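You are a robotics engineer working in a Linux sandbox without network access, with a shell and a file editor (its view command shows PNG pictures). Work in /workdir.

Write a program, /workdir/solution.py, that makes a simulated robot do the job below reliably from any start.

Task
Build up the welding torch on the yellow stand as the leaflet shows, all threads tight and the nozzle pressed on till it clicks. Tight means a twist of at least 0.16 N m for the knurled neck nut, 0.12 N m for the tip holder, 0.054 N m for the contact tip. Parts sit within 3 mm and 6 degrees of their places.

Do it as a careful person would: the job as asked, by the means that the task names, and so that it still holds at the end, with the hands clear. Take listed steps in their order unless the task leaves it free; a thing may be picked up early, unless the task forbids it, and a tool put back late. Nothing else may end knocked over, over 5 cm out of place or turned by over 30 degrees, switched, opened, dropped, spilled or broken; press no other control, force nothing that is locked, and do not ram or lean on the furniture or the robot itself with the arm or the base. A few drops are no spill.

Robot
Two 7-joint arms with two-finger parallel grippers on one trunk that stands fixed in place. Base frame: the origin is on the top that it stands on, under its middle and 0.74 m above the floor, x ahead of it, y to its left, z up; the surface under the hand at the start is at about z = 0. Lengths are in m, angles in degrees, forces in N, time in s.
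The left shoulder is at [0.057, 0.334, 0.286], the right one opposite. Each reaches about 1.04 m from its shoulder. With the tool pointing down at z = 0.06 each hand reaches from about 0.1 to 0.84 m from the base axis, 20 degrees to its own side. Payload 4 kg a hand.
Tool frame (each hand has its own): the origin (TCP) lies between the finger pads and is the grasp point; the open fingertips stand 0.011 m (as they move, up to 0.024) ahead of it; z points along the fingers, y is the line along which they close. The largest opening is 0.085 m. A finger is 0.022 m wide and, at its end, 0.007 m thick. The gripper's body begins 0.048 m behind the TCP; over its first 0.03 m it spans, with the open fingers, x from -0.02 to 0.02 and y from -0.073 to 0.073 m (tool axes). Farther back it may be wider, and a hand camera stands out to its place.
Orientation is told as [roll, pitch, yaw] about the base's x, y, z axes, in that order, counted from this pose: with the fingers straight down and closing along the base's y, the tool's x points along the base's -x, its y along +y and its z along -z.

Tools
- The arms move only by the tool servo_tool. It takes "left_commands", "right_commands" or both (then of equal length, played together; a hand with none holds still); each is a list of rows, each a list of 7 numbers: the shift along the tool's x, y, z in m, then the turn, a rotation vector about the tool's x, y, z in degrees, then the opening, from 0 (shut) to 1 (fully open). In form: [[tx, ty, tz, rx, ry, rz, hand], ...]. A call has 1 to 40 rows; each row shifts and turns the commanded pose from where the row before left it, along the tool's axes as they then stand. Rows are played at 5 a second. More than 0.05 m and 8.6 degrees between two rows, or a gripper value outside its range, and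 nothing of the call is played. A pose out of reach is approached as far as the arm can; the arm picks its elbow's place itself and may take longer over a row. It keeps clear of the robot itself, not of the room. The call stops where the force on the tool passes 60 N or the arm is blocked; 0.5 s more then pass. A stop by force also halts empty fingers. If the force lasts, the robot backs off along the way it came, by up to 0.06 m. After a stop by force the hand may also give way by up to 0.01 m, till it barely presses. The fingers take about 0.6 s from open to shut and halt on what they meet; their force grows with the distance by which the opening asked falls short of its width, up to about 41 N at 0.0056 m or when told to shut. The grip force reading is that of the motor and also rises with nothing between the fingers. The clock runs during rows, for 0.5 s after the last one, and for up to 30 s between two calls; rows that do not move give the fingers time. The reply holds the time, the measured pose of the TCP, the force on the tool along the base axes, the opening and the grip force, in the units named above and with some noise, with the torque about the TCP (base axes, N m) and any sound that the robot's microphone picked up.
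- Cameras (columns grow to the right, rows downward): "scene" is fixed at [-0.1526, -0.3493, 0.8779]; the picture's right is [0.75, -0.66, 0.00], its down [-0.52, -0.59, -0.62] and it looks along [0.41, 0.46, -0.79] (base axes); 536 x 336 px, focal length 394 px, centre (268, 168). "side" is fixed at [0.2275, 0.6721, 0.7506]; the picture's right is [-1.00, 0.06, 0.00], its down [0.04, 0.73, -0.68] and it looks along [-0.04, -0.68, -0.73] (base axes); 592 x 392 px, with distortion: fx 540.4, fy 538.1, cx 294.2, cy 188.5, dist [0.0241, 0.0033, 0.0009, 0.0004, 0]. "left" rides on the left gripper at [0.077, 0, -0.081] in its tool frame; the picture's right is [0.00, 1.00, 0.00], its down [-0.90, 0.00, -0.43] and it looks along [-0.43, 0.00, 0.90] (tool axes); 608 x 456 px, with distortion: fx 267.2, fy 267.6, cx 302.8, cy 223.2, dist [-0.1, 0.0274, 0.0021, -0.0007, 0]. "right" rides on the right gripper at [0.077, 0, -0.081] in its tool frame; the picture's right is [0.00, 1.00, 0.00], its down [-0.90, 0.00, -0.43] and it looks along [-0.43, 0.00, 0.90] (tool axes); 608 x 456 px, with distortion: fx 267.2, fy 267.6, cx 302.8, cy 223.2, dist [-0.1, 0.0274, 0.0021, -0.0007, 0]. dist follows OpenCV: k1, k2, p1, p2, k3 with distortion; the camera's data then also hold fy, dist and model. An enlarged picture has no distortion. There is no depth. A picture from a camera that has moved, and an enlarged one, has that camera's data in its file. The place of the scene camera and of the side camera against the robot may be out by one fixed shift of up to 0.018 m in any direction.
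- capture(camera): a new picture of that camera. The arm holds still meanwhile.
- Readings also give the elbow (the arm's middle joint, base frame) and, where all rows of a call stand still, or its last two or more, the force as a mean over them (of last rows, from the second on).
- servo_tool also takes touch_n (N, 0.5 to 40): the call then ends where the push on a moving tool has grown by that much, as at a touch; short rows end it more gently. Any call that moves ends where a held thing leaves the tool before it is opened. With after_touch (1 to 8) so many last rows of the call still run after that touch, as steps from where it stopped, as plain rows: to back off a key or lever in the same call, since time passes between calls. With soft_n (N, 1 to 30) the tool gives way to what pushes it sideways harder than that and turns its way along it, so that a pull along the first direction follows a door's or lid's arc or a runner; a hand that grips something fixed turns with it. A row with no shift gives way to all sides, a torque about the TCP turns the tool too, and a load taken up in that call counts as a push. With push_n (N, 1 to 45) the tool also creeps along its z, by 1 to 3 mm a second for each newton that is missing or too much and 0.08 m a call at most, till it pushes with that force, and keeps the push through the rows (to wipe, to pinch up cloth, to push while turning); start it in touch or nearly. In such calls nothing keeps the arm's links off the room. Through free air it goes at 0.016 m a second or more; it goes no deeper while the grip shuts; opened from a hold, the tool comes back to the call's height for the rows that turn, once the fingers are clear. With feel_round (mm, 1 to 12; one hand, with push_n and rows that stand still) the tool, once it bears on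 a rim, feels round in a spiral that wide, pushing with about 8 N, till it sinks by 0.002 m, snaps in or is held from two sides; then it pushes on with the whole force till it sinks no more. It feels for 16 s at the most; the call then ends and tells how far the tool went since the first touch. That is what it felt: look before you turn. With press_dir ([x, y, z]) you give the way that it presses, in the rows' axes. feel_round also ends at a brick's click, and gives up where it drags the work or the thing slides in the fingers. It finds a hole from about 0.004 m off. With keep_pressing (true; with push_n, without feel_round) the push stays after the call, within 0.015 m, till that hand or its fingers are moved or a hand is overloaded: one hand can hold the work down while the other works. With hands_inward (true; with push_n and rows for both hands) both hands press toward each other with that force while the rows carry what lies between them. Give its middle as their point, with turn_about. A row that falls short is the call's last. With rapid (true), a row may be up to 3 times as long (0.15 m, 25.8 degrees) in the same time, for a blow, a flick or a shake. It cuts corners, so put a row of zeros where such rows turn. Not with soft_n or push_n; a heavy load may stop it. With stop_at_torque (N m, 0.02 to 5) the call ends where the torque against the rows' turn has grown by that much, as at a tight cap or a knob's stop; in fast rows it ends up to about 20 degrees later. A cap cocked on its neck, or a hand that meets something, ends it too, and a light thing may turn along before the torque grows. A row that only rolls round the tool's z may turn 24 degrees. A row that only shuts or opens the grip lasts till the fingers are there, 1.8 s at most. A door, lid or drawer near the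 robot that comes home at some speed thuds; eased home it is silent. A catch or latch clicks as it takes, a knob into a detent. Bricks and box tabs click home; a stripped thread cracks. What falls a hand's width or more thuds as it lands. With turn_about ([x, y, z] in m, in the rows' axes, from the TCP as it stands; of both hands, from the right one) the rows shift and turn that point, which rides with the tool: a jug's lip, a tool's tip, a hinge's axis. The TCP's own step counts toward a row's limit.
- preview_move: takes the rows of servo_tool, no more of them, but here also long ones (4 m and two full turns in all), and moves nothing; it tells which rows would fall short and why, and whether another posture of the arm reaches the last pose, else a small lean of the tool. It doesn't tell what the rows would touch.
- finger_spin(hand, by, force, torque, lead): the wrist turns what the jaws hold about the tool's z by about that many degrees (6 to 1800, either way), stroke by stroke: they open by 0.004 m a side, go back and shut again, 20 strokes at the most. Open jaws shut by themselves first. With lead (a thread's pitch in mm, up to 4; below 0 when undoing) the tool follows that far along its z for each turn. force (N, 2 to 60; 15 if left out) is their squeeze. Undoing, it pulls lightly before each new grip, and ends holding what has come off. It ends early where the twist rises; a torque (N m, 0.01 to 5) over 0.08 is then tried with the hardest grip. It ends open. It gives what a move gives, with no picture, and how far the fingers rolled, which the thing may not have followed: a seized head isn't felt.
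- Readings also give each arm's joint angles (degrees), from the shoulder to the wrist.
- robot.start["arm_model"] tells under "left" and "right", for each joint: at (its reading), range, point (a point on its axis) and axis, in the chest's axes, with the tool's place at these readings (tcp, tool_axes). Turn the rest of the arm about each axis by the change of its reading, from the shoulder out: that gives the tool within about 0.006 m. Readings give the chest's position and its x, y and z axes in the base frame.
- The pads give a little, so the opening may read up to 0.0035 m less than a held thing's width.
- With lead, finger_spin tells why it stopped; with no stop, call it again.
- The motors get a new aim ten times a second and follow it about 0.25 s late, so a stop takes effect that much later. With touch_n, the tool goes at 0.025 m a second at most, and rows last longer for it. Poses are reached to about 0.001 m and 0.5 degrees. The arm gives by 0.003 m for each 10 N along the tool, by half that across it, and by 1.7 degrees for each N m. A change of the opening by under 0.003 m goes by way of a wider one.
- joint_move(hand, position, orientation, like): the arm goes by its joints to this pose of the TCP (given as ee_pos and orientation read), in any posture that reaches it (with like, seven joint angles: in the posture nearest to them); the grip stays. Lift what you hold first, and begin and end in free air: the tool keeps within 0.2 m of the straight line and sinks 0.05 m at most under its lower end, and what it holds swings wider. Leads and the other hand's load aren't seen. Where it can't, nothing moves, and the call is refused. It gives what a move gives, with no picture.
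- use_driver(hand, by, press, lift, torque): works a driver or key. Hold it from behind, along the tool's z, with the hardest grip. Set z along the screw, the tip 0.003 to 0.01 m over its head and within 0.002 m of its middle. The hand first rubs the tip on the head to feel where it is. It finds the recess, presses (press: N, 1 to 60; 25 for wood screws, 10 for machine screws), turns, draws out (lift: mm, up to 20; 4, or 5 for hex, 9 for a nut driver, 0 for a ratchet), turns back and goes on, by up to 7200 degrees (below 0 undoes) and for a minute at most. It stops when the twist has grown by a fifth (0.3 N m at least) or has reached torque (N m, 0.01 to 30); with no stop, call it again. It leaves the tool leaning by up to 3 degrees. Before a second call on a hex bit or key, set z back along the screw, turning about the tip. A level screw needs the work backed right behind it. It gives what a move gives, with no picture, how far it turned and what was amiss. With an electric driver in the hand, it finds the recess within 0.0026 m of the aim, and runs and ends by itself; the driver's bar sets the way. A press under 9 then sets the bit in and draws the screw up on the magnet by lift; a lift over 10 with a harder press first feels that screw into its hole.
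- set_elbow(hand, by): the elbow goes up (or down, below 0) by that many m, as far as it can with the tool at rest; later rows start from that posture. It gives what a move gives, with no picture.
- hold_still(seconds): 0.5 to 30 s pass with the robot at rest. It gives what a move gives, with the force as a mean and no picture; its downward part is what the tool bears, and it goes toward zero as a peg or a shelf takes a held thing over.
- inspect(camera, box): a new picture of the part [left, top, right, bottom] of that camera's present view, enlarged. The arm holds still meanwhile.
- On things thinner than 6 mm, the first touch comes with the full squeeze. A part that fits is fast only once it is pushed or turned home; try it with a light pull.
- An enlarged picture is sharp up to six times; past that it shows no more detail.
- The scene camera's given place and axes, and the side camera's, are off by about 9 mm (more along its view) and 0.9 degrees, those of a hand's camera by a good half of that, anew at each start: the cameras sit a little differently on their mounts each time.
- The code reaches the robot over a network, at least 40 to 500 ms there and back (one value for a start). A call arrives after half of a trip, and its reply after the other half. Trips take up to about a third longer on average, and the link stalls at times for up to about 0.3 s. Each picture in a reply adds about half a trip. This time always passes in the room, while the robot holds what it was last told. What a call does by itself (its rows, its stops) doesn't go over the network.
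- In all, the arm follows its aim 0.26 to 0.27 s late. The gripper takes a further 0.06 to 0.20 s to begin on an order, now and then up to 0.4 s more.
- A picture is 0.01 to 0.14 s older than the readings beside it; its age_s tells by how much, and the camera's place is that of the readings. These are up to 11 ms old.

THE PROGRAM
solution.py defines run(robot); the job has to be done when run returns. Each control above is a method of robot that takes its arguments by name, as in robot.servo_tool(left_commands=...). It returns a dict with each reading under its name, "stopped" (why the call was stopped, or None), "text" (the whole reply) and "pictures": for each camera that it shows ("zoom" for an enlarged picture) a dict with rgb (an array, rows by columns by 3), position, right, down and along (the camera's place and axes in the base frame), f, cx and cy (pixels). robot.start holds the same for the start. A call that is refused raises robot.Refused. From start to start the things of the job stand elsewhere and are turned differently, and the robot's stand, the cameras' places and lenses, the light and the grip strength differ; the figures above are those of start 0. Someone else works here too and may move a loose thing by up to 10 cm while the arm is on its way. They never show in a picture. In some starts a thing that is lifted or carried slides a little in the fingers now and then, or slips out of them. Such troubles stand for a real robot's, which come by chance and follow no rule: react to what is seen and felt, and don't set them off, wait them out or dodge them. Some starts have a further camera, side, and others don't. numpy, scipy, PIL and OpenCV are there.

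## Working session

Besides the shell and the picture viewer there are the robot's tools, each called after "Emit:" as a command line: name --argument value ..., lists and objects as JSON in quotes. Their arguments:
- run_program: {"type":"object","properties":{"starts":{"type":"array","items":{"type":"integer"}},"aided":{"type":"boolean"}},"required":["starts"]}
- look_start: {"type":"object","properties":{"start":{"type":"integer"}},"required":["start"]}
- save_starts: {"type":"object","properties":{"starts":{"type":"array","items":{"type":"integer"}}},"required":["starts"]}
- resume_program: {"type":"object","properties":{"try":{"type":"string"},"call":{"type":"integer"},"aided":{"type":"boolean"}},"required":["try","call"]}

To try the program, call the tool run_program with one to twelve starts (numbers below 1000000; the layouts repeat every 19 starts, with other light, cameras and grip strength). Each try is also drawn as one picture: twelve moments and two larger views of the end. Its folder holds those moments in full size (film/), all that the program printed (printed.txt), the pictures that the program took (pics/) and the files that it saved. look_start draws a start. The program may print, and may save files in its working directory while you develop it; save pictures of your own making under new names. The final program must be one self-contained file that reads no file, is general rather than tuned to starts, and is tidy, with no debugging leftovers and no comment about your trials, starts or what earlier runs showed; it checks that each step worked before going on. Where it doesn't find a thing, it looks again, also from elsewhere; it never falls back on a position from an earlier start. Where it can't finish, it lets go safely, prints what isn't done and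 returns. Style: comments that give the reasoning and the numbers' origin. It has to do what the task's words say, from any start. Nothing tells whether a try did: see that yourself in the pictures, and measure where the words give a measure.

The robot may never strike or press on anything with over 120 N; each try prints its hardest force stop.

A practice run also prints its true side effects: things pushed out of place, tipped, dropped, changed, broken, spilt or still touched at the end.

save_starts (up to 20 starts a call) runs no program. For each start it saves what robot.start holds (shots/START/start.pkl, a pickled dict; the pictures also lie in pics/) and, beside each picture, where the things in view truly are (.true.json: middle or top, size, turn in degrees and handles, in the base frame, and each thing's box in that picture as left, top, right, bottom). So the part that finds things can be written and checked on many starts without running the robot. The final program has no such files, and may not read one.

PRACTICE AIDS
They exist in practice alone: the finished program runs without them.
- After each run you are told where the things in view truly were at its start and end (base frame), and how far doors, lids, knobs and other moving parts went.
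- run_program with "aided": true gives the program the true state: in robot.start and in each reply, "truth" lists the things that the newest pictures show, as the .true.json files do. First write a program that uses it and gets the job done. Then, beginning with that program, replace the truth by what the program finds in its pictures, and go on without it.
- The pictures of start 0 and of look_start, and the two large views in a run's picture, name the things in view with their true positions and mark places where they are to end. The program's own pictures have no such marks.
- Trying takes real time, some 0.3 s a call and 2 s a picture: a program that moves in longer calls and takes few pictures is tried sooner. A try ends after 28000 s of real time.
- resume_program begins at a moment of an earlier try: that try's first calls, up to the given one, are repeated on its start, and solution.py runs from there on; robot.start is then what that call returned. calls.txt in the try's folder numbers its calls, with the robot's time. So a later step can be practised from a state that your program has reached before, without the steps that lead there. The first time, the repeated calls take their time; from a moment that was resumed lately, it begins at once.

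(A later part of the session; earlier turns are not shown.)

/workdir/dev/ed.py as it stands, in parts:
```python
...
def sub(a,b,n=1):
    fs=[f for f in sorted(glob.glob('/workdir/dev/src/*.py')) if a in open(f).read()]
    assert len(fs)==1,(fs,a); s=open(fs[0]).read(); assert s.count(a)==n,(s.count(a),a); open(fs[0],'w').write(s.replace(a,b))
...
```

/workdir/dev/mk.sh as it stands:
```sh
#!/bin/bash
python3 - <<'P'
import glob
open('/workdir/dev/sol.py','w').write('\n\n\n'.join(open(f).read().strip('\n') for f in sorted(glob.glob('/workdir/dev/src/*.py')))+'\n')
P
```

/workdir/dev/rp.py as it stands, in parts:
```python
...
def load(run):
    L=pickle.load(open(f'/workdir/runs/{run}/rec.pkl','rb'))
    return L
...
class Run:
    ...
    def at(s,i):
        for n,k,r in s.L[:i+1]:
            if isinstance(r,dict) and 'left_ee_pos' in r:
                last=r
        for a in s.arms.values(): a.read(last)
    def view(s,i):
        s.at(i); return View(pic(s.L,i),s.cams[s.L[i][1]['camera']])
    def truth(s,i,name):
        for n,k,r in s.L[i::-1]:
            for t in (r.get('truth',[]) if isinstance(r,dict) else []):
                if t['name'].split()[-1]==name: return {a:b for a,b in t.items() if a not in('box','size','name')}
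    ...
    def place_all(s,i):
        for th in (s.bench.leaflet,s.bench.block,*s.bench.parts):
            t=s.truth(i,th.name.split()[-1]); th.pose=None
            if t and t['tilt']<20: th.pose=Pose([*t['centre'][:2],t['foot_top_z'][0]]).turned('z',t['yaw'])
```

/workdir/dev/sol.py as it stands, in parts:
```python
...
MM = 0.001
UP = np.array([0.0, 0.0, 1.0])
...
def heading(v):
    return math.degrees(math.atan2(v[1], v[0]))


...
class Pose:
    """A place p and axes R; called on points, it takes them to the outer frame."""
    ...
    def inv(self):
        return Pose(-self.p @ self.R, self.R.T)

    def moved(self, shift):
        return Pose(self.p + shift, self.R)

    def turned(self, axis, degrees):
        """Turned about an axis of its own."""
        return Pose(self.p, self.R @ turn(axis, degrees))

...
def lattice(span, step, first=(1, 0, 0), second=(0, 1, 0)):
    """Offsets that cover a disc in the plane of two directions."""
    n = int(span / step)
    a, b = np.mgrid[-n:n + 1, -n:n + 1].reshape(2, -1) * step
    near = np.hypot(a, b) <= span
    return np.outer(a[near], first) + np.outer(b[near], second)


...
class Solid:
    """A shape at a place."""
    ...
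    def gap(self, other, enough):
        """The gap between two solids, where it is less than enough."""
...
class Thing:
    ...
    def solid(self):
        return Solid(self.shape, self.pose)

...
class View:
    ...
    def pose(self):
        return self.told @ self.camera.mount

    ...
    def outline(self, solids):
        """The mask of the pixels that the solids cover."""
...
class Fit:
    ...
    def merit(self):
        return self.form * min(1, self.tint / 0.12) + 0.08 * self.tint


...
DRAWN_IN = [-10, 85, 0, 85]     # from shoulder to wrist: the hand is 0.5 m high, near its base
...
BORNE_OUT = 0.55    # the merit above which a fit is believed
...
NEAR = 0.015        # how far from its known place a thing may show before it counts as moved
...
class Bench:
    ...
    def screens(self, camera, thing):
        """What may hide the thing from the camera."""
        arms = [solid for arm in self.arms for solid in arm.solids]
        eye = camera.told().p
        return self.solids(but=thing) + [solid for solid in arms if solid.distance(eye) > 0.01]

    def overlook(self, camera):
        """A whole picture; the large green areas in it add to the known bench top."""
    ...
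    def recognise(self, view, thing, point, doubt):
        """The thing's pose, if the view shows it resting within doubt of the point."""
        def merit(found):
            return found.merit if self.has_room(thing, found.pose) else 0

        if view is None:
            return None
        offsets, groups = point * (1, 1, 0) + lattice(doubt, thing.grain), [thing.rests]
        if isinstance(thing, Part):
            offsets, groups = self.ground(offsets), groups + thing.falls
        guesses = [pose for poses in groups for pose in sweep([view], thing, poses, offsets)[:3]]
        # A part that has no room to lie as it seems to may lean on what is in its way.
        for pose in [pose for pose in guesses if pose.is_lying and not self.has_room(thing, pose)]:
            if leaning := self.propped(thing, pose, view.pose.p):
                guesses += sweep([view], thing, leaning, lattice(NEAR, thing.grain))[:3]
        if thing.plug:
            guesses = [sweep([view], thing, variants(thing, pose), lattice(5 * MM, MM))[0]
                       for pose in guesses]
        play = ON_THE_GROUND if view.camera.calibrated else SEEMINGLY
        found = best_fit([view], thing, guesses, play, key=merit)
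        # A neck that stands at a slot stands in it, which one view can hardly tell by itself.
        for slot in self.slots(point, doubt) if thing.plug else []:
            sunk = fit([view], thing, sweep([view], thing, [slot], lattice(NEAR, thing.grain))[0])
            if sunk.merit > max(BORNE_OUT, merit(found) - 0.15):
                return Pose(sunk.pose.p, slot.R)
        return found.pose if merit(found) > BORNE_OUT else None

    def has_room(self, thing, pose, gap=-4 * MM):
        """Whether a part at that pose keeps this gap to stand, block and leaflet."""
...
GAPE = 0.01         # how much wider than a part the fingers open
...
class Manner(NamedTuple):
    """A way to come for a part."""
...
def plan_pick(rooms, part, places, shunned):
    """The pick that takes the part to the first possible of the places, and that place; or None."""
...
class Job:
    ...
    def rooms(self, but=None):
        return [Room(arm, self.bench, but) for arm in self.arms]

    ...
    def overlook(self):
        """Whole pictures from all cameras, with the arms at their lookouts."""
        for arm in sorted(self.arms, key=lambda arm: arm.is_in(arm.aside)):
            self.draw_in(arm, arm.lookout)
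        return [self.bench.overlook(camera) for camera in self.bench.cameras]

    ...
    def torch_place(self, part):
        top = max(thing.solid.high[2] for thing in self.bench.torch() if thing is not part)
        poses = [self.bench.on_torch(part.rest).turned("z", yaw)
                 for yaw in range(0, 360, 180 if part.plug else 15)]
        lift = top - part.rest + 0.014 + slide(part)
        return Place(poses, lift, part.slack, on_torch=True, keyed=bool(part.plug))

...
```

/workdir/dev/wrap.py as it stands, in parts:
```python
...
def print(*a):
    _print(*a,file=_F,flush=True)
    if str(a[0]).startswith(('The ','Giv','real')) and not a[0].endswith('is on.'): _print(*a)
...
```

```bash
cd /workdir/runs; for d in 0{2,3}*_start*; do k=${d##*start}; if [ $((k%19)) = 0 ] || [ $((k%19)) = 2 ]; then echo "== $d L$((k%19)) $(grep -h '^CAL' $d/log.txt | cut -c1-50)"; grep -h "PLAN contact\|reco tip\|contact tip:" $d/log.txt | cut -c1-140 | tail -4; fi; done 2>/dev/null | tail -75
```

```text
== 020_start0 L0 CAL [ 0.1899 -0.04    0.    ] -89.99 
PLAN contact tip NONE
PLAN contact tip NONE
PLAN contact tip NONE
The contact tip: no hand can get at it.
== 020_start2 L2 CAL [ 0.4399 -0.1098  0.    ] 0.05 
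 #67 t102 reco tip ri OK s0.65 sh1.00 c0.78 alt0.00 [ 0.4449 -0.1448  0.0256] tilt0.0 err [-0.1  0.2 -0.4] T0 4.3s
PLAN contact tip right lean -20 [ 0.4463 -0.16    0.0465] q [  9.  38. 115.  40.  32.  59.]
 #420 t1078 reco tip ri OK s0.59 sh1.00 c0.76 alt0.44 [ 0.4447 -0.1445  0.0256] tilt0.0 err [-0.3  0.5 -0.4] T0 0.2s
The contact tip: it turns without coming tight.
== 022_start0 L0 CAL [ 0.1899 -0.0399  0.    ] -89.97 
 #255 t734 reco tip le OK s0.62 sh1.00 c0.61 alt0.43 [ 0.1915 -0.0758  0.0256] tilt0.0 err [ 0.5  0.2 -0.4] T0 0.3s
The contact tip: it catches on its way down.
PLAN contact tip left lean -10 [0.3125 0.2076 0.0331] q [-30.  33. 128.   8.  28.  14.]
 #333 t875 reco tip le OK s0.67 sh1.00 c0.83 alt0.36 [0.3114 0.2085 0.016 ] tilt0.0 err [0.4 0.5 0. ] T0 0.3s
== 022_start2 L2 CAL [ 0.4399 -0.1099  0.    ] 0.09 
 #67 t103 reco tip le NO s0.56 sh0.26 c0.12 alt0.00 [ 0.4402 -0.1793  0.005 ] tilt90.0 err [ -4.8 -34.3 -21. ] T0 4.5s
 #68 t103 reco tip ri OK s0.67 sh1.00 c0.76 alt0.00 [ 0.4451 -0.1452  0.0256] tilt0.0 err [ 0.1 -0.2 -0.4] T0 5.1s
PLAN contact tip right lean -20 [ 0.4457 -0.1604  0.0465] q [  9.  38. 116.  42.  31.  60.]
 #372 t911 reco tip ri OK s0.59 sh1.00 c0.75 alt0.51 [ 0.4452 -0.1447  0.0256] tilt0.0 err [ 0.2  0.3 -0.4] T0 0.3s
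== 024_start0 L0 CAL [ 0.1898 -0.04    0.    ] -90.0 
PLAN contact tip left lean -20 [ 0.1909 -0.0906  0.0495] q [-76.  49.  86.   6.  65.  12.]
 #360 t1051 reco tip le OK s0.69 sh1.00 c0.72 alt0.50 [ 0.1915 -0.0753  0.0256] tilt0.0 err [ 0.5  0.7 -0.4] T0 0.2s
PLAN contact tip left lean -20 [ 0.192  -0.0905  0.0495] q [-76.  49.  85.   5.  65.  10.]
 #362 t1074 reco tip le OK s0.69 sh1.00 c0.74 alt0.42 [ 0.1916 -0.0755  0.0256] tilt0.0 err [ 0.6  0.5 -0.4] T0 0.2s
== 028_start2 L2 CAL [ 0.44   -0.1099  0.    ] 0.05 
 #63 t102 reco tip le NO s0.46 sh0.26 c0.16 alt0.10 [ 0.44   -0.1804  0.005 ] tilt90.0 err [ -5.  -35.4 -21. ] T0 2.6s
 #64 t102 reco tip ri OK s0.73 sh1.00 c0.80 alt0.71 [ 0.4449 -0.1447  0.0256] tilt0.0 err [-0.1  0.3 -0.4] T0 2.6s
PLAN contact tip right lean -20 [ 0.4468 -0.1599  0.0465] q [  9.  38. 114.  39.  33.  58.]
 #344 t926 reco tip ri OK s0.72 sh1.00 c0.78 alt0.50 [ 0.4453 -0.1445  0.0256] tilt0.0 err [ 0.3  0.5 -0.4] T0 0.2s
== 033_start114 L0 CAL [ 0.19   -0.0402  0.    ] -89.94 
 #100 t218 reco tip le OK s0.65 sh0.65 c0.43 alt0.42 [ 0.1898 -0.0759  0.0256] tilt0.0 err [-1.2  0.1 -0.4] T0 0.3s
 #184 t467 reco tip le OK s0.61 sh1.00 c0.61 alt0.52 [ 0.1912 -0.0745  0.0256] tilt0.0 err [ 0.2  1.5 -0.4] T0 1.0s
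 #213 t520 reco tip le OK s0.70 sh1.00 c0.49 alt0.25 [ 0.1915 -0.0752  0.0256] tilt0.0 err [ 0.5  0.8 -0.4] T0 1.2s
 #216 t530 reco tip le OK s0.66 sh1.00 c0.45 alt0.35 [ 0.1914 -0.0752  0.0256] tilt0.0 err [ 0.4  0.8 -0.4] T0 1.2s
== 033_start116 L2 CAL [ 0.44   -0.1098  0.    ] -0.0 
 #66 t86 reco tip ri OK s0.73 sh1.00 c0.77 alt0.64 [ 0.4455 -0.1448  0.0256] tilt0.0 err [ 0.5  0.2 -0.4] T0 4.4s
 #68 t115 reco tip ri OK s0.80 sh1.00 c0.32 alt0.39 [ 0.445  -0.145   0.0256] tilt0.0 err [-0.   0.  -0.4] T0 0.3s
PLAN contact tip right lean -20 [ 0.4456 -0.1602  0.0465] q [  9.  38. 116.  42.  30.  60.]
 #284 t660 reco tip ri OK s0.67 sh1.00 c0.77 alt0.48 [ 0.445  -0.1449  0.0256] tilt0.0 err [ 0.   0.1 -0.4] T0 1.1s
== 034_start114 L0 
== 035_start133 L0 CAL [ 0.19   -0.0399  0.    ] -89.95 
PLAN contact tip NONE
 #265 t763 reco tip le OK s0.64 sh1.00 c0.45 alt0.58 [ 0.1913 -0.0757  0.0256] tilt0.0 err [ 0.3  0.3 -0.4] T0 1.0s
PLAN contact tip left lean -20 [ 0.1914 -0.0909  0.0495] q [-76.  49.  85.   5.  65.  11.] open 0.015 way 1.00 place 0
 #267 t790 reco tip le OK s0.64 sh1.00 c0.59 alt0.43 [ 0.1911 -0.0748  0.0256] tilt0.0 err [ 0.1  1.2 -0.4] T0 1.1s
== 035_start135 L2 CAL [ 0.4401 -0.1098  0.    ] 0.08 
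 #69 t87 reco tip ri OK s0.73 sh1.00 c0.78 alt0.60 [ 0.4449 -0.1444  0.0256] tilt0.0 err [-0.1  0.6 -0.4] T0 4.0s
 #71 t116 reco tip ri OK s0.80 sh1.00 c0.49 alt0.30 [ 0.445  -0.1447  0.0256] tilt0.0 err [ 0.   0.3 -0.4] T0 0.5s
PLAN contact tip right lean -20 [ 0.4442 -0.1599  0.0465] q [ 10.  37. 118.  46.  28.  61.] open 0.020 way 1.00 place 0
 #265 t640 reco tip ri OK s0.75 sh1.00 c0.75 alt0.48 [ 0.4452 -0.1445  0.0256] tilt0.0 err [ 0.2  0.5 -0.4] T0 1.0s
```

```bash
cd /workdir/runs; for d in 03[2-5]_start*; do k=${d##*start}; echo "$d L$((k%19)) none=$(grep -c 'NONE' $d/log.txt) $(grep -h '^The .*: ' $d/log.txt | tr '\n' '|' | cut -c1-200) $(grep -h '^real' $d/log.txt)"; done
```

```text
032_start106 L11 none=0 The contact tip: it slipped out of the fingers.| real 1321 cpu 72 sim 937.6 calls 341
032_start108 L13 none=0  real 1325 cpu 70 sim 930.8 calls 317
032_start109 L14 none=0  real 1423 cpu 84 sim 960.6 calls 336
032_start110 L15 none=0  real 1561 cpu 86 sim 1037.4 calls 396
032_start111 L16 none=0  real 1342 cpu 92 sim 940.4 calls 338
032_start112 L17 none=0  real 1366 cpu 79 sim 850.5 calls 355
032_start113 L18 none=2 The torch neck: it slipped out of the fingers.|The torch neck: there is no free way for the right arm.|The torch neck: there is no place to set the torch neck down.|The torch neck: there is no place t real 478 cpu 102 sim 276.4 calls 102
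032_start117 L3 none=0 The gas nozzle: it slipped out of the fingers.| real 1360 cpu 82 sim 980.3 calls 364
033_start113 L18 none=0  real 1327 cpu 73 sim 912.4 calls 336
033_start114 L0 none=0 The tip holder: it slipped out of the fingers.|The tip holder: it slipped out of the fingers.| real 1400 cpu 166 sim 1026.3 calls 396
033_start115 L1 none=0  real 1384 cpu 86 sim 929.6 calls 339
033_start116 L2 none=0 The tip holder: it slipped out of the fingers.| real 1366 cpu 93 sim 906.0 calls 371
033_start118 L4 none=0  real 1334 cpu 82 sim 914.9 calls 334
033_start119 L5 none=0 The tip holder: it slipped out of the fingers.|The gas nozzle: it did not click.| real 1604 cpu 99 sim 1051.2 calls 445
033_start120 L6 none=0  real 1295 cpu 70 sim 870.6 calls 331
033_start121 L7 none=0 The knurled neck nut: it has slid too far in the fingers.| real 1583 cpu 83 sim 1048.2 calls 371
033_start122 L8 none=0 The gas nozzle: it slipped out of the fingers.| real 1650 cpu 153 sim 1038.7 calls 448
033_start123 L9 none=2 The tip holder: the fingers closed to 0 mm, which is not its width.| real 1493 cpu 121 sim 1022.8 calls 380
033_start124 L10 none=0  real 1359 cpu 78 sim 929.9 calls 355
033_start126 L12 none=0  real 1449 cpu 76 sim 972.8 calls 359
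034_start114 L0 none=0 The tip holder: it slipped out of the fingers.| real 348 cpu 44 sim 915.8 calls 110
035_start127 L13 none=1 The gas nozzle: it did not click.| real 1176 cpu 103 sim 934.5 calls 355
035_start128 L14 none=0  real 1215 cpu 71 sim 1039.6 calls 336
035_start129 L15 none=0  real 1259 cpu 84 sim 953.1 calls 362
035_start130 L16 none=0  real 1185 cpu 77 sim 939.4 calls 358
035_start131 L17 none=0 The knurled neck nut: it slipped out of the fingers.| real 1203 cpu 90 sim 960.4 calls 371
035_start132 L18 none=0 The gas nozzle: it did not click.| real 1080 cpu 67 sim 841.3 calls 325
035_start133 L0 none=3 The contact tip: no hand can get at it.| real 1693 cpu 519 sim 1053.0 calls 362
035_start134 L1 none=0  real 1108 cpu 67 sim 893.4 calls 317
035_start135 L2 none=0  real 1134 cpu 82 sim 889.8 calls 351
035_start136 L3 none=0 The gas nozzle: it did not click.| real 1192 cpu 66 sim 1003.8 calls 350
035_start137 L4 none=0  real 1104 cpu 75 sim 903.2 calls 333
035_start138 L5 none=0  real 1071 cpu 67 sim 874.7 calls 303
```

```bash
cd /workdir/dev; cp -r src src_bak_0400; cat ed.py; cat > e10.py <<'E'
from ed import *
sub('''        return found.pose if merit(found) > BORNE_OUT else None

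''','''        return self.off_the_stand(thing, found.pose) if merit(found) > BORNE_OUT else None

    def off_the_stand(self, thing, pose):
        """The nearest pose outside the stand, whose edges draw on the fit of a part beside them."""
        if isinstance(thing, Part) and not pose.is_lying:
            for shift in sorted(lattice(3 * MM, 0.25 * MM), key=norm):
                lifted = Solid(thing.shape, pose.moved(shift + UP * 2 * MM))
                if self.stand.solid.gap(lifted, MM) > 0.7 * MM:
                    return pose.moved(shift)
        return pose

''')
E
python e10.py; ./mk.sh; cat v35.py; sed -n 1,200p fake.py
```

```text
import glob
def sub(a,b,n=1):
    fs=[f for f in sorted(glob.glob('/workdir/dev/src/*.py')) if a in open(f).read()]
    assert len(fs)==1,(fs,a); s=open(fs[0]).read(); assert s.count(a)==n,(s.count(a),a); open(fs[0],'w').write(s.replace(a,b))
def between(f,a,b,new):
    f=glob.glob(f'/workdir/dev/src/{f}*')[0]
    s=open(f).read(); i=s.index(a); j=s.index(b,i) if b else len(s); open(f,'w').write(s[:i]+new+s[j:])
from rp import *
import time
R=Run('033_start114'); i=260; R.at(i); R.place_all(i); B=R.bench; part=R.parts['holder']; t=R.truth(i,'holder'); print(t)
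for j in range(3,45):
    if R.L[j][0]=='capture':
        v=R.view(j); v.camera.capture=lambda v=v:v; B.overlook(v.camera)
for a in R.arms.values(): a.aside=np.r_[-60*a.side,DRAWN_IN,0]
v=R.view(260); v.screens=[]; part.pose=None
part.pose=B.recognise(v,part,np.array([0.064,0.006,0.014]),NEAR); print(part.pose.p,part.pose.axis)
ims=[R.view(k).rgb for k in (244,247,259,260)]
cv2.imwrite('m.png',np.hstack([cv2.resize(m,(400,300)) for m in ims])[...,::-1])
J=Job.__new__(Job); J.arms=list(R.arms.values()); J.bench=B; J.undone=list(B.parts)[3:]
places=[J.torch_place(part)]+[J.bench_place(part,t) for t in part.steady]
t=time.time(); c=plan_pick(J.rooms(),part,places,[]); print(time.time()-t, c and (c[0].arm.name,c[0].tool.p,c[0].way,c[0].opening,places.index(c[1])))
for r in J.rooms(): t=r.viewpoint(part.middle,0.28,10,heading(r.arm.shoulder-part.middle),180); print(t and (t(SIGHT.p),unscreened(part.middle+ring(0.01,0,8),t(SIGHT.p),TRUNK)))
"""Kinematic stand-in for the robot with perfect vision: tests plans and logic."""
import sys,time
from u import *
import sol
from sol import *
from tr import truth
STANDS=json.load(open('/workdir/dev/stands.json'))
def rpy(R): return Rotation.from_matrix(R@FINGERS_DOWN).as_euler('xyz',degrees=True)
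class Fake:
    class Refused(Exception): pass
    def __init__(s,k,edit=None):
        s.start=st=pickle.load(open(f'/workdir/shots/{k}/start.pkl','rb')); s.t=0; s.calls=0;s.pics=0
        T={**truth(k+19),**truth(k)}; p,y=STANDS[str(k)]
        s.parts={p.name:p for p in make_parts()}
        s.true={'stand':Pose(p).turned('z',y)}
        for n,t in T.items():
            c=np.array(t['centre'])
            if t['tilt']>45: s.true[n]=Pose(c*(1,1,0)).turned('z',{9:122,10:60}[k])@tipped(s.parts[n].shape,90)[0]
            else: s.true[n]=Pose([*c[:2],t['foot_top_z'][0]]).turned('z',t['yaw'])
        if 'nylon block' not in s.true:
            N=s.true['torch neck']; s.true['nylon block']=min((N@Pose((d,0,-0.01)) for d in(-.03,.03)),key=lambda P:norm(P.p-p))
        if edit: edit(s)
        s.tool={n:Pose(st[n+'_ee_pos'],FINGERS_DOWN) for n in('left','right')}; s.w={'left':.085,'right':.085}; s.held={}; s.turn={}
    def reply(s,stopped=None,**k):
        r={'stopped':stopped,**k}; s.calls+=1
        for n,T in s.tool.items():
            q=inverse(SHOULDERS[n],T); assert q is not None,'out of reach'
            r|={n+'_wrist_force':[0,0,0],n+'_torque':[0,0,s.tq(n)],n+'_ee_pos':T.p,n+'_orientation':rpy(T.R),n+'_width':s.w[n],n+'_elbow':forward(SHOULDERS[n],q)[0]}
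        return r
    def tq(s,n):
        if n not in s.held or not s.held[n][2]: return 0
        m=s.held[n][0]; return max(0,s.turn.get(m,0)-s.parts[m].thread)*0.02
    def hold_still(s,seconds): s.t+=seconds; return s.reply()
    def joint_move(s,hand,position,orientation,like):
        s.tool[hand]=Pose(position,Rotation.from_euler('xyz',orientation,degrees=True).as_matrix()@FINGERS_DOWN); s.t+=3; return s.reply()
    def servo_tool(s,left_commands=None,right_commands=None,touch_n=None,stop_at_torque=None,**kw):
        n='left' if left_commands else 'right'; s.t+=0.8; S=s.true['stand'].p
        for row in left_commands or right_commands:
            row=np.array(row); assert norm(row[:3])<=0.05 and norm(row[3:6])<=8.6 and 0<=row[6]<=1
            s.t+=0.2; old=s.tool[n]; T=s.tool[n]=old@Pose(row[:3],rotation(np.radians(row[3:6]))); w=row[6]*.085
            if abs(w-s.w[n])>0.001 and not (w==0 and n in s.held): s.t+=0.6
            if w>0:
                s.w[n]=w; s.held.pop(n,None)
                if touch_n and touch_n>15 and T.p[2]<0.268: s.true['gas nozzle']=Pose(S+UP*0.175); return s.reply('touch',heard='snap')
            elif n not in s.held:
                s.w[n]=0
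                d={m:Solid(p.shape,s.true[m]).distance(T([[x,0,z] for x in np.linspace(-.011,.011,12) for z in (0,0.01,0.018,0.022)])).min() for m,p in s.parts.items()}
                c=[m for m in d if d[m]<-0.001]
                if c: m=c[-1]; s.parts[m].by_foot=s.job_parts[m].by_foot; s.held[n]=(m,T.inv()@s.true[m],norm((s.true[m].p-S)[:2])<0.005); s.w[n]=((s.held[n][2] and s.parts[m].flats) or s.parts[m].band).width
            else:
                m,L,on=s.held[n]; P=s.true[m]=T@L; p=s.parts[m]
                if on:
                    s.turn[m]=s.turn.get(m,0)-np.degrees(rotvec(T.R@old.R.T)[2])
                    if stop_at_torque and s.turn[m]>(p.rest-p.seat)/p.pitch*360: return s.reply('torque')
                elif touch_n and T.p[2]<old.p[2]:
                    under=(p.rest if norm((P.p-S)[:2])<0.0015 else p.rim)-P.p[2] if norm((P.p-S)[:2])<0.005 else -P(p.shape.corners)[:,2].min()
                    if under>0: s.tool[n]=T.moved(UP*under); s.true[m]=s.tool[n]@L; return s.reply('touch')
        return s.reply()
def setup(k,edit=None,verbose=True):
    F=Fake(k,edit)
    def see(self,thing):
        F.job_parts={p.name:p for p in self.parts}; F.pics+=1; thing.pose=F.true[thing.name]; return True
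    Bench.spot=lambda self,c,thing,*a: see(self,thing)
    Bench.find=lambda self,thing,v: see(self,thing)
    def close_ups(self,part,pose,d): n=min(2,len(self.watchers(part,pose))); F.pics+=n; F.looks+=str(n); return [part.__class__ and type("V",(),{"pose":Pose((0,0,1))})]*min(n,1)
    Bench.close_ups=close_ups
    sol.locate=lambda v,part,*a: Fit(F.true[part.name],[1],1,1,1)
    def overlook(self,c): self.outline=np.float32(F.true['stand']([[-.64,-.3,0],[.64,-.3,0],[.64,.55,0],[-.64,.55,0]])[:,:2])
    Bench.overlook=overlook
    def look(self,c,*a): F.pics+=1; F.looks=getattr(F,'looks','')+c.name[0]; c.calibrated=c.name!='side'; return object()
    Bench.look=look
    sol.sweep=lambda v,t,poses,o:poses
    sol.fit=lambda v,t,p,*a,**k:Fit(p,[1],1,1,1); sol.reconcile=lambda s,p,pl:(p,0)
    return F
def lean(part,tool):
    g=part.pose.inv()@tool; return round(np.degrees(np.arctan2(g.R[2,0],-g.R[2,2])))
_pp,_ps=sol.plan_pick,sol.plan_strokes
def pp(rooms,part,place,*sh):
    t=time.time(); C=_pp(rooms,part,place,*sh); t=time.time()-t; c=C and (*C[0][:3],C[1])
    if len(rooms)>1 or not c: print(f'[{part.name.split()[-1]}',f'{c[0].name[0]} {lean(part,c[1])} z{c[1].p[2]*1e3:.0f}'+' narrow'*bool(c[2]<part.band.width+.009)+' END'*bool(C[0].way[2]<1)+' P'*place.index(c[3]) if c else 'NONE',f'{t:.0f}s]',end=' '); return C
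def ps(rooms,part,lift):
    t=time.time(); c=_ps(rooms,part,lift); t=time.time()-t
    print(f'<{c[0].name[0]} {lean(part,c[1])} arc {c[2]} {t:.0f}s>' if c else '<NONE>',end=' '); return c
sol.plan_pick,sol.plan_strokes=pp,ps
sol.print=lambda *a: None if a[0].endswith(('is on.','N m.')) else print('\n  ',*a,end=' ')
if __name__=='__main__':
    sol.ATTEMPTS=3
    for k in map(int,sys.argv[1:]):
        F=setup(k); t=time.time(); print('##',k,end=' '); sol.run(F); print(F.looks,f'sim {F.t:.0f} calls {F.calls} pics {F.pics} cpu {time.time()-t:.0f}',flush=True)
```

```bash
cd /workdir/dev; export OMP_NUM_THREADS=1 OPENBLAS_NUM_THREADS=1; cat > v37.py <<'E'
from rp import *
import time
R=Run('035_start133'); i=260; R.at(i); R.place_all(i); B=R.bench; part=R.parts['tip']; t=R.truth(i,'tip'); print(t)
for j in range(3,45):
    if R.L[j][0]=='capture':
        v=R.view(j); v.camera.capture=lambda v=v:v; B.overlook(v.camera)
for a in R.arms.values(): a.aside=np.r_[-60*a.side,DRAWN_IN,0]
for k in (167,254,260,265,267):
    v=R.view(k); v.screens=[s for s in B.screens(v.camera,part) if v.outline([s]).any()]
    t=time.time(); P=B.recognise(v,part,np.array([0.191,-0.076,0.026]),NEAR); print(k,B.stand.pose.inv()(P.p),time.time()-t)
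ims=[R.view(k).rgb for k in (167,254,260,265)]
cv2.imwrite('m.png',np.hstack([cv2.resize(m,(400,300)) for m in ims])[...,::-1])
J=Job.__new__(Job); J.arms=list(R.arms.values()); J.bench=B; J.undone=list(B.parts)[5:]
R.at(253)
sol.manners=lambda part:[Manner(15,GAPE),Manner(5,GAPE/2)]
for x in (35,35.25,35.5,35.75,36,36.5):
  for yaw in (0,7):
    part.pose=B.stand.pose@Pose((x*MM,0.001,0.0096)).turned('z',yaw)
    places=[J.torch_place(part)]
    t=time.time(); c=plan_pick(J.rooms(),part,places,[]); print(x,yaw,round(time.time()-t), c and (c[0].arm.name,c[0].tool.p,heading(c[0].tool.R[:,1]),c[0].opening))
E
python v37.py
```

```text
{'centre': [0.191, -0.076, 0.026], 'yaw': 65.0, 'tilt': 0, 'foot_top_z': [0.01, 0.042]}
167 [0.0358 0.001  0.0096] 1.1238791942596436
254 [0.0357 0.0015 0.0096] 0.5105066299438477
260 [0.0359 0.0014 0.0096] 1.080214262008667
265 [0.0358 0.0013 0.0096] 1.0676259994506836
267 [0.0358 0.0011 0.0096] 1.071293830871582
35 0 4 ('left', array([ 0.191 , -0.0901,  0.0495]), -179.95, 0.02)
35 7 28 None
35.25 0 4 ('left', array([ 0.191 , -0.0904,  0.0495]), -179.95, 0.02)
35.25 7 19 ('left', array([ 0.1916, -0.0904,  0.0495]), -177.95, 0.015)
35.5 0 4 ('left', array([ 0.191 , -0.0906,  0.0495]), -179.95, 0.02)
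35.5 7 19 ('left', array([ 0.1916, -0.0906,  0.0495]), -177.95, 0.015)
35.75 0 4 ('left', array([ 0.191 , -0.0909,  0.0495]), -179.95, 0.02)
35.75 7 19 ('left', array([ 0.1916, -0.0909,  0.0495]), -177.95, 0.015)
36 0 3 ('left', array([ 0.191 , -0.0911,  0.0495]), -179.95, 0.02)
36 7 18 ('left', array([ 0.1916, -0.0911,  0.0495]), -177.95, 0.015)
36.5 0 3 ('left', array([ 0.191 , -0.0916,  0.0495]), -179.95, 0.02)
36.5 7 17 ('left', array([ 0.1916, -0.0916,  0.0495]), -177.95, 0.015)
```

View /workdir/dev/m.png

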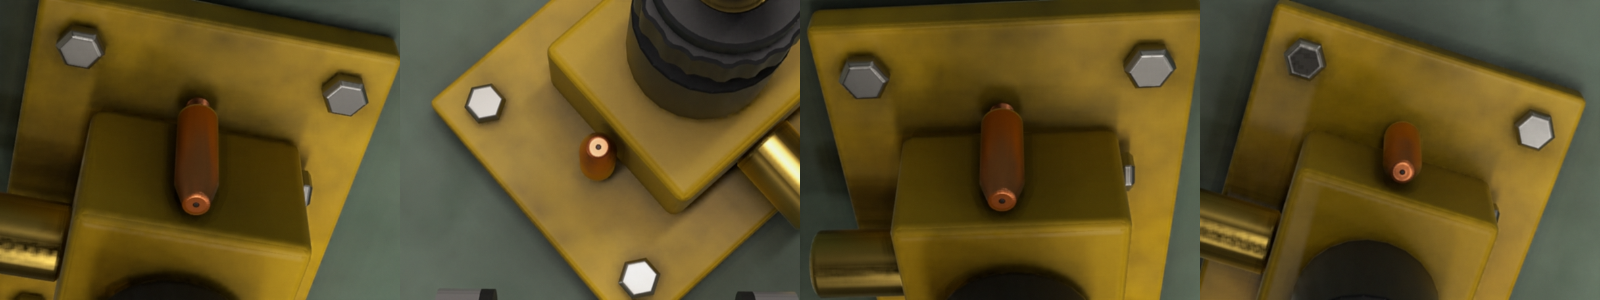

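```bash
cd /workdir/runs; for k in 127 132 136 137; do echo == $k; awk '/PLAN gas nozzle/{p=1} p' 035_start$k/log.txt | cut -c1-200; done; grep -B3 -A6 NONE 035_start127/log.txt | cut -c1-170
```

```text
== 127
PLAN gas nozzle left lean 0 [ 0.2092 -0.2586  0.03  ] q [-76.  56.  69.   0.  55. -15.] open 0.036 way 1.00 place 0
 #322 t861 reco nozzle le OK s0.78 sh1.00 c0.87 alt0.35 [ 0.2111 -0.2505  0.0335] tilt0.0 err [ 0.1 -0.5 -0.5] T0 0.2s
 #329 t879 held nozzle le+sc OK s0.79 sh0.73 c0.66 alt0.00 [ 0.4392 -0.1101  0.3348] tilt0.5 err [-0.8 -0.1  1.8] T0 1.6s
   #333 t893 servo l [0.4394, -0.1111, 0.2167] F [-0.9, 0.2, 0.9] T [0.02, 0.1, 0.0] w 0.0263 row 24: TOUCH
 #338 t899 meas nozzle le+sc OK s0.78 sh1.00 c0.73 alt0.00 [ 0.4395 -0.1123  0.2195] tilt2.1 err [-0.5 -0.3  0.5] T2 0.7s
   #341 t908 servo l [0.4398, -0.1094, 0.2766] F [0.2, 0.1, 2.3] T [0.0, -0.01, 0.01] w 0.0091 row 20: TOUCH
The gas nozzle: it did not click.
 #345 t912 meas nozzle le+sc OK s0.70 sh1.00 c0.74 alt0.00 [ 0.4391 -0.1121  0.218 ] tilt2.2 err [-0.9  0.9 -1. ] T3 0.6s
   #348 t923 servo l [0.4387, -0.1105, 0.2663] F [0.8, -0.5, 1.9] T [0.02, 0.04, 0.01] w 0.0098 heard: snap row 25: TOUCH
 #352 t927 meas nozzle le+sc OK s0.79 sh0.98 c0.60 alt0.00 [ 0.4395 -0.1093  0.2089] tilt0.0 err [-0.5 -0.3 -0.1] T0 0.7s
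The gas nozzle is on.
The torch is built up.
real 1176 cpu 103 sim 934.5 calls 355
== 132
PLAN gas nozzle right lean 10 [ 0.3399 -0.1088  0.0296] q [  31.   37.  119.   17.   30. -137.] open 0.036 way 1.00 place 0
 #292 t768 reco nozzle ri OK s0.72 sh1.00 c0.72 alt0.36 [ 0.339  -0.1106  0.0335] tilt0.0 err [-0.   0.4 -0.5] T0 0.2s
 #299 t785 held nozzle ri+sc OK s0.78 sh0.97 c0.70 alt0.00 [ 0.5406 -0.1098  0.3313] tilt0.1 err [-0.4  0.2  0.3] T0 1.5s
   #303 t799 servo r [0.5379, -0.1096, 0.2167] F [0.6, 1.0, -1.7] T [0.01, -0.03, 0.0] w 0.0267 row 24: TOUCH
 #308 t805 meas nozzle ri+le OK s0.89 sh1.00 c0.74 alt0.00 [ 0.5381 -0.1095  0.2196] tilt2.3 err [0.1 0.5 0.6] T2 0.8s
   #311 t815 servo r [0.5413, -0.1083, 0.2768] F [0.1, 0.2, 1.9] T [-0.02, -0.01, -0.03] w 0.0099 row 19: TOUCH
The gas nozzle: it did not click.
 #315 t818 meas nozzle ri+le OK s0.81 sh1.00 c0.76 alt0.00 [ 0.5378 -0.1095  0.2192] tilt2.6 err [-0.2  0.5  0.2] T3 0.7s
   #318 t830 servo r [0.543, -0.1103, 0.2664] F [0.5, -0.3, 0.2] T [-0.02, 0.04, -0.02] w 0.0094 heard: snap row 26: TOUCH
 #322 t833 meas nozzle ri+le OK s0.86 sh1.00 c0.63 alt0.00 [ 0.5405 -0.1097  0.2089] tilt0.3 err [0.5 0.3 0.9] T0 0.7s
The gas nozzle is on.
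The torch is built up.
real 1080 cpu 67 sim 841.3 calls 325
== 136
PLAN gas nozzle right lean 0 [ 0.3576 -0.0442  0.03  ] q [  44.   38.  113.    0.   29. -122.] open 0.036 way 1.00 place 0
 #316 t915 reco nozzle ri OK s0.77 sh1.00 c0.78 alt0.31 [ 0.3566 -0.0438  0.0335] tilt0.0 err [-0.4  0.2 -0.5] T0 0.2s
 #324 t938 held nozzle ri+si OK s0.73 sh0.65 c0.60 alt0.39 [ 0.1886 -0.1411  0.3318] tilt0.0 err [-0.4 -0.1  0.8] T0 1.6s
   #328 t954 servo r [0.1901, -0.1386, 0.2166] F [0.1, 0.5, -1.4] T [-0.02, 0.01, 0.0] w 0.0263 row 21: TOUCH
 #333 t961 meas nozzle ri+si OK s0.85 sh1.00 c0.65 alt0.00 [ 0.19   -0.1385  0.2194] tilt2.2 err [ 0.  -0.5  0.4] T2 0.7s
   #336 t971 servo r [0.1912, -0.1386, 0.277] F [-0.1, -0.3, 1.6] T [0.04, 0.01, 0.01] w 0.0091 row 15: TOUCH
The gas nozzle: it did not click.
 #340 t976 meas nozzle ri+si OK s0.70 sh1.00 c0.71 alt0.00 [ 0.1904 -0.1391  0.218 ] tilt1.2 err [-0.6 -1.1 -1. ] T3 0.6s
   #343 t987 servo r [0.19, -0.1388, 0.2665] F [0.3, 1.0, 1.2] T [-0.01, 0.02, 0.01] w 0.0105 heard: snap row 18: TOUCH
 #347 t991 meas nozzle ri+si OK s0.82 sh1.00 c0.62 alt0.00 [ 0.1903 -0.1396  0.209 ] tilt0.6 err [ 0.3  0.4 -0. ] T1 0.6s
The gas nozzle is on.
The torch is built up.
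real 1192 cpu 66 sim 1003.8 calls 350
== 137
PLAN gas nozzle right lean -10 [ 0.2169 -0.0602  0.0296] q [ 64.  36. 123.  -9.  30. -19.] open 0.036 way 1.00 place 0
 #307 t843 reco nozzle ri OK s0.74 sh1.00 c0.87 alt0.45 [ 0.2177 -0.0617  0.0335] tilt0.0 err [-0.3  0.3 -0.5] T0 1.6s
 #314 t861 held nozzle ri+sc OK s0.54 sh0.85 c0.73 alt0.46 [ 0.2394 -0.1407  0.3309] tilt0.1 err [-0.6  0.3  0.9] T0 1.5s
   #318 t874 servo r [0.2431, -0.1409, 0.2166] F [-0.6, 0.3, -0.1] T [-0.03, 0.01, 0.06] w 0.0269 row 21: TOUCH
 #323 t881 meas nozzle ri+sc OK s0.65 sh1.00 c0.77 alt0.00 [ 0.2391 -0.1397  0.213 ] tilt0.8 err [-0.9  0.3 -0. ] T1 0.6s
   #326 t891 servo r [0.2413, -0.1394, 0.2662] F [0.1, 0.3, 1.2] T [-0.01, 0.02, 0.02] w 0.0099 heard: snap row 17: TOUCH
 #330 t895 meas nozzle ri+sc OK s0.71 sh1.00 c0.71 alt0.00 [ 0.2399 -0.1399  0.2081] tilt0.2 err [-0.1  0.1  0.1] T0 0.7s
The gas nozzle is on.
The torch is built up.
real 1104 cpu 75 sim 903.2 calls 333
The tip holder has borne a twist of 0.16 N m.
 #213 t549 meas holder ri+le OK s0.68 sh0.98 c0.80 alt0.00 [ 0.4399 -0.1101  0.2004] tilt0.5 err [-0.1 -0.1  0.4] T0 0.8s
The tip holder is on.
PLAN gas diffuser NONE
 #215 t584 reco diffuser ri NO s0.31 sh0.41 c0.97 alt0.34 [0.5136 0.1007 0.007 ] tilt0.0 err [220.6 104.7   0. ] T0 0.2s
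 #217 t584 reco diffuser ri NO s0.65 sh0.19 c0.38 alt0.27 [0.6257 0.1224 0.0095] tilt90.0 err [332.7 126.4   2.5] T0 0.3s
 #218 t584 reco diffuser ri NO s0.38 sh0.35 c0.78 alt0.00 [0.7456 0.1426 0.0095] tilt90.0 err [452.6 146.6   2.5] T0 0.4s
 #219 t584 reco diffuser ri NO s0.62 sh0.28 c0.10 alt0.32 [0.4527 0.0909 0.0095] tilt90.0 err [159.7  94.9   2.5] T0 0.3s
 #220 t584 reco diffuser ri NO s0.66 sh0.22 c0.22 alt0.00 [0.4545 0.0925 0.0095] tilt90.0 err [161.5  96.5   2.5] T0 0.3s
 #221 t584 reco diffuser ri NO s0.36 sh0.36 c1.00 alt0.38 [0.4979 0.0988 0.0095] tilt90.0 err [204.9 102.8   2.5] T0 0.3s
```

```bash
cd /workdir/dev; cat src/50_arm*
```

```text
# ---------------------------------------------------------------- the arms

WIDEST = 0.085
# Lengths of a row. A stop takes effect 0.26 s late and the arm gives 1 mm for 2 N, so a touch
# comes out about 13 N harder than asked when wary, and 4 N harder when feeling.
BRISK, WARY, FEELING = 0.035, 0.005, 0.0015
ROW_TURN = 8.4
DRAWN_IN = [-10, 85, 0, 85]     # from shoulder to wrist: the hand is 0.5 m high, near its base


class HandCamera(Camera):
    """Its place follows from the tool's; that in its pictures differs from it by up to 2 mm."""

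    def __init__(self, robot, arm):
        self.arm = arm
        super().__init__(robot, arm.name)

    def told(self):
        return self.arm.tool @ SIGHT


class Arm:
    """An arm's readings and moves; load is the solid that it holds, in the tool frame."""

    def __init__(self, robot, name):
        self.robot, self.name, self.shoulder = robot, name, SHOULDERS[name]
        self.side = 1 if name == "right" else -1
        # The lookout has its camera high over the bench; it waits there or farther aside.
        self.lookout = self.aside = np.r_[8 * self.side, DRAWN_IN, 0]
        self.opening, self.load = WIDEST, None
        self.read(robot.start)
        self.camera = HandCamera(robot, self)

    def read(self, reply):
        def own(key):
            return np.array(reply[f"{self.name}_{key}"])

        turned = Rotation.from_euler("xyz", own("orientation"), degrees=True).as_matrix()
        self.tool = Pose(own("ee_pos"), turned @ FINGERS_DOWN)
        self.elbow, self.width, self.heard = own("elbow"), float(own("width")), reply.get("heard") or ""
        self.force, self.torque = own("wrist_force"), own("torque")
        return reply["stopped"]

    @property
    def solids(self):
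        return limbs(self.shoulder, self.elbow, self.tool, self.width)

    def holds(self, band):
        return abs(self.width - band.width) < 3.5 * MM   # so much the pads may give

    def twist(self, point):
        """The torque on the tool about the vertical through that point."""
        return (self.torque + np.cross(self.tool.p - point, self.force))[2]

    def is_at(self, pose, distance=0.005, degrees=3):
        way = self.tool.inv() @ pose
        return norm(way.p) < distance and norm(rotvec(way.R)) < np.radians(degrees)

    def follow(self, poses, step=BRISK, opening=None, **stops):
        """Sets the fingers if asked, then goes through the poses; tells if a stop ended that.

        The rows count from the measured pose, so each move mends the error of the one before.
        """
        ways = [] if opening is None else [Pose()]
        self.opening = self.opening if opening is None else opening
        for a, b in itertools.pairwise([self.tool, *poses]):
            count = int(max(norm(b.p - a.p) / step, np.degrees(norm(rotvec(a.R.T @ b.R))) / ROW_TURN))
            stations = [a.toward(b, share) for share in np.linspace(0, 1, count + 2)]
            ways += [c.inv() @ d for c, d in itertools.pairwise(stations)]
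        ways.append(Pose())   # lets the arm settle
        rows = [np.r_[way.p, np.degrees(rotvec(way.R)), self.opening / WIDEST] for way in ways]
        for some in np.array_split(rows, math.ceil(len(rows) / 40)):
            commands = {f"{self.name}_commands": some.tolist()}
            stopped = self.read(self.robot.servo_tool(**commands, **stops))
            if self.load and self.width < 3 * MM:
                self.load = None
                raise Trouble("it slipped out of the fingers")
            if self.load and "thud" in self.heard:
                raise Trouble("something else was heard to fall")
            if stopped and not stops:
                raise Trouble(f"the {self.name} arm was stopped: {stopped}")
            if stopped:
                return True
        return False

    def go(self, poses, step=BRISK, opening=None, **stops):
        """Like follow, but the tool has to get there."""
        if self.follow(poses, step, opening, **stops):
            raise Trouble(f"the {self.name} hand touched something on its way")
        # Half a degree of error at the start of a long way puts its end some millimetres off.
        if not self.is_at(poses[-1]) and self.is_at(poses[-1], 0.03, 15):
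            self.follow(poses[-1:], WARY, touch_n=4)
        if not self.is_at(poses[-1]):
            raise Trouble(f"the {self.name} hand fell short of its aim")

    def set_fingers(self, opening):
        self.follow([], opening=opening)

    def push(self, force):
        """Pushes straight down and gives way to the sides, so that a chamfer can guide the load."""
        self.follow([self.tool] * 9, push_n=force, soft_n=1, press_dir=(-UP @ self.tool.R).tolist())

    def rise(self, height, way=UP):
        """In a straight line, slowly while the fingers are among things."""
        self.follow([self.tool.moved(way * height * share ** 2) for share in np.linspace(0.15, 1, 7)])

    def mind_elbow(self):
        """Raises the elbow again where it has drifted aside, since all plans have it up."""
        posture = inverse(self.shoulder, self.tool)
        if posture is not None and norm(self.elbow - forward(self.shoulder, posture)[0]) > 0.15:
            self.read(self.robot.set_elbow(hand=self.name, by=0.3))

    def is_in(self, posture):
        return self.is_at(forward(self.shoulder, posture)[1])

    def assume(self, posture):
        """Goes to a posture in free air by the joints, which ends any winding of the arm."""
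        tool = forward(self.shoulder, posture)[1]
        joints = np.insert(posture * [self.side, 1, 1, -self.side, 1, -self.side], 2, 0)
        orientation = Rotation.from_matrix(tool.R @ FINGERS_DOWN).as_euler("xyz", degrees=True)
        for _ in range(3):
            try:
                self.read(self.robot.joint_move(hand=self.name, position=tool.p.tolist(),
                                                orientation=orientation.tolist(), like=joints.tolist()))
            except self.robot.Refused:
                self.read(self.robot.set_elbow(hand=self.name, by=0.3))
            if self.is_at(tool):
                return
        raise Trouble(f"the {self.name} arm cannot be drawn in")
```

```bash
cd /workdir/dev; export OMP_NUM_THREADS=1; cat > v38.py <<'E'
import pickle,glob,numpy as np
for d in sorted(glob.glob('/workdir/runs/03[235]_start*')):
    L=pickle.load(open(d+'/rec.pkl','rb'))
    for i,(n,k,r) in enumerate(L):
        if k.get('push_n')==11:
            h='left' if 'left_commands' in k else 'right'; b=L[i-1][2]
            def tr(j):
                for t in L[j][2].get('truth',[]):
                    if t['name']=='gas nozzle': return t['centre'],t['tilt']
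            print(d[-12:],i,'dt',round(r['time']-b['time'],1),'move',np.round((np.array(r[h+'_ee_pos'])-b[h+'_ee_pos'])*1e3,1),'F',r[h+'_wrist_force'],r[h+'_gripper_force'],r.get('heard',''),tr(i-1),tr(i),tr(i+1))
E
python v38.py
```

```text
032_start106 324 dt 2.8 move [ 0.4 -0.6 -6.7] F [0.1, 1.4, 8.9] 40.8  ([0.54, -0.109, 0.22], 0) ([0.54, -0.109, 0.213], 1) ([0.54, -0.109, 0.213], 1)
032_start108 303 dt 2.9 move [ 0.2 -0.2 -6.6] F [0.2, 1.2, 9.1] 30.0  ([0.44, -0.11, 0.22], 0) ([0.44, -0.111, 0.213], 0) ([0.44, -0.11, 0.213], 1)
032_start109 319 dt 2.8 move [ 0.1  0.2 -2.1] F [0.5, -1.0, 5.2] 36.3  ([0.539, -0.108, 0.219], 0) ([0.539, -0.108, 0.217], 2) ([0.539, -0.109, 0.214], 1)
032_start110 382 dt 2.6 move [-0.1  0.7 -6.6] F [0.0, -0.5, 9.5] 44.7  ([0.19, -0.04, 0.22], 0) ([0.19, -0.04, 0.213], 1) ([0.19, -0.04, 0.213], 1)
032_start111 324 dt 2.6 move [ 0.5  0.3 -7.4] F [-0.7, -1.4, 10.7] 30.6  ([0.24, -0.139, 0.22], 0) ([0.24, -0.139, 0.213], 0) ([0.24, -0.139, 0.213], 1)
032_start112 341 dt 2.6 move [ 0.8 -0.1 -6.2] F [0.3, 1.2, 8.8] 38.0  ([0.561, 0.109, 0.22], 0) ([0.561, 0.109, 0.213], 0) ([0.561, 0.11, 0.213], 1)
032_start117 349 dt 2.6 move [ 0.4 -0.2 -7.1] F [1.2, 1.2, 10.3] 30.7  ([0.19, -0.141, 0.22], 1) ([0.19, -0.141, 0.213], 1) ([0.19, -0.141, 0.213], 1)
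033_start113 322 dt 2.7 move [ 0.7  0.  -6.9] F [-0.6, -1.5, 10.3] 42.0  ([0.54, -0.11, 0.22], 0) ([0.54, -0.109, 0.213], 1) ([0.54, -0.11, 0.213], 1)
033_start115 325 dt 2.7 move [ 0.6 -0.1 -7.3] F [0.8, -0.7, 9.9] 32.8  ([0.24, -0.09, 0.221], 0) ([0.24, -0.09, 0.213], 0) ([0.24, -0.09, 0.213], 0)
033_start116 357 dt 2.6 move [ 0.8 -0.6 -7. ] F [-0.2, 1.6, 10.0] 38.2  ([0.441, -0.109, 0.22], 0) ([0.441, -0.11, 0.213], 0) ([0.441, -0.11, 0.213], 0)
033_start118 320 dt 2.6 move [-0.1  1.2 -7.6] F [-1.3, -0.1, 10.0] 39.3  ([0.24, -0.141, 0.221], 0) ([0.241, -0.14, 0.213], 0) ([0.24, -0.14, 0.213], 1)
033_start119 424 dt 2.6 move [ 0.4 -0.7 -1.7] F [-0.7, -0.2, 10.7] 35.8  ([0.441, -0.109, 0.22], 0) ([0.442, -0.11, 0.219], 1) ([0.442, -0.11, 0.219], 1)
033_start120 317 dt 2.6 move [ 0.5  0.4 -7.6] F [-0.4, 2.1, 11.3] 32.7  ([0.24, -0.141, 0.22], 0) ([0.241, -0.141, 0.213], 0) ([0.24, -0.14, 0.213], 0)
033_start121 357 dt 2.8 move [ 1.1  0.2 -6.6] F [0.3, -0.3, 8.7] 36.7  ([0.239, -0.14, 0.22], 0) ([0.24, -0.14, 0.214], 0) ([0.24, -0.14, 0.214], 0)
033_start122 434 dt 2.6 move [ 0.1  0.1 -7.2] F [-0.5, 0.4, 8.1] 29.8  ([0.541, -0.109, 0.22], 0) ([0.541, -0.109, 0.213], 0) ([0.54, -0.109, 0.213], 1)
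033_start123 366 dt 2.7 move [ 1.3  0.5 -0.6] F [-1.1, -0.8, 11.3] 23.5  ([0.538, -0.111, 0.219], 0) ([0.54, -0.11, 0.219], 1) ([0.539, -0.112, 0.219], 2)
033_start124 341 dt 2.7 move [ 0.  -0.7 -6.3] F [-1.4, 2.4, 8.6] 39.6  ([0.441, -0.111, 0.22], 0) ([0.441, -0.111, 0.213], 1) ([0.44, -0.11, 0.213], 1)
033_start126 345 dt 2.7 move [ 0.6  1.2 -7.5] F [-0.8, -0.2, 10.1] 44.2  ([0.239, -0.14, 0.22], 1) ([0.24, -0.139, 0.213], 1) ([0.24, -0.139, 0.213], 1)
035_start127 334 dt 2.6 move [-0.3 -0.2 -0.3] F [0.0, 0.2, 8.6] 44.8  ([0.44, -0.111, 0.219], 0) ([0.44, -0.112, 0.219], 1) ([0.44, -0.112, 0.219], 2)
035_start128 319 dt 3.2 move [ 0.1  0.1 -0.2] F [-0.2, -0.2, 11.2] 37.5  ([0.538, -0.109, 0.219], 1) ([0.539, -0.109, 0.219], 0) ([0.538, -0.109, 0.219], 1)
035_start129 348 dt 2.6 move [-0.5  0.9 -7.1] F [0.3, -1.1, 9.4] 26.8  ([0.19, -0.04, 0.22], 0) ([0.19, -0.039, 0.214], 0) ([0.19, -0.04, 0.213], 0)
035_start130 344 dt 2.6 move [ 0.1  0.4 -6.6] F [-1.3, -0.6, 9.5] 26.2  ([0.241, -0.141, 0.22], 0) ([0.241, -0.14, 0.213], 0) ([0.24, -0.14, 0.213], 0)
035_start131 357 dt 2.7 move [ 0.4 -0.4 -6.8] F [-0.7, 0.9, 9.0] 43.6  ([0.56, 0.109, 0.22], 1) ([0.56, 0.109, 0.213], 1) ([0.56, 0.11, 0.213], 0)
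035_start132 304 dt 2.6 move [ 1.4  0.3 -1. ] F [-1.0, -1.7, 10.8] 42.8  ([0.539, -0.11, 0.22], 0) ([0.54, -0.109, 0.219], 1) ([0.538, -0.11, 0.219], 2)
035_start133 348 dt 2.6 move [ 0.2  0.3 -7.3] F [-1.0, 0.3, 10.1] 32.3  ([0.19, -0.041, 0.22], 0) ([0.19, -0.04, 0.213], 0) ([0.19, -0.04, 0.213], 0)
035_start134 303 dt 2.6 move [ 0.3  0.6 -7.1] F [-0.1, -1.4, 10.6] 30.0  ([0.24, -0.09, 0.22], 0) ([0.24, -0.089, 0.213], 0) ([0.241, -0.09, 0.213], 0)
035_start135 337 dt 2.7 move [ 0.4 -0.2 -6.7] F [-0.7, 1.5, 8.4] 35.8  ([0.44, -0.11, 0.22], 0) ([0.441, -0.11, 0.213], 0) ([0.44, -0.11, 0.213], 0)
035_start136 329 dt 2.9 move [-0.1  0.7 -1.8] F [-0.9, 0.1, 8.8] 24.4  ([0.19, -0.139, 0.22], 0) ([0.19, -0.138, 0.219], 2) ([0.19, -0.138, 0.219], 2)
035_start137 319 dt 2.6 move [-0.4  0.2 -7.1] F [-1.3, 0.2, 10.1] 25.7  ([0.241, -0.14, 0.22], 0) ([0.241, -0.14, 0.213], 1) ([0.24, -0.14, 0.213], 1)
035_start138 289 dt 2.7 move [ 0.3  0.  -0.8] F [0.1, -0.8, 11.7] 27.5  ([0.441, -0.11, 0.22], 1) ([0.442, -0.109, 0.219], 1) ([0.442, -0.11, 0.219], 2)
```

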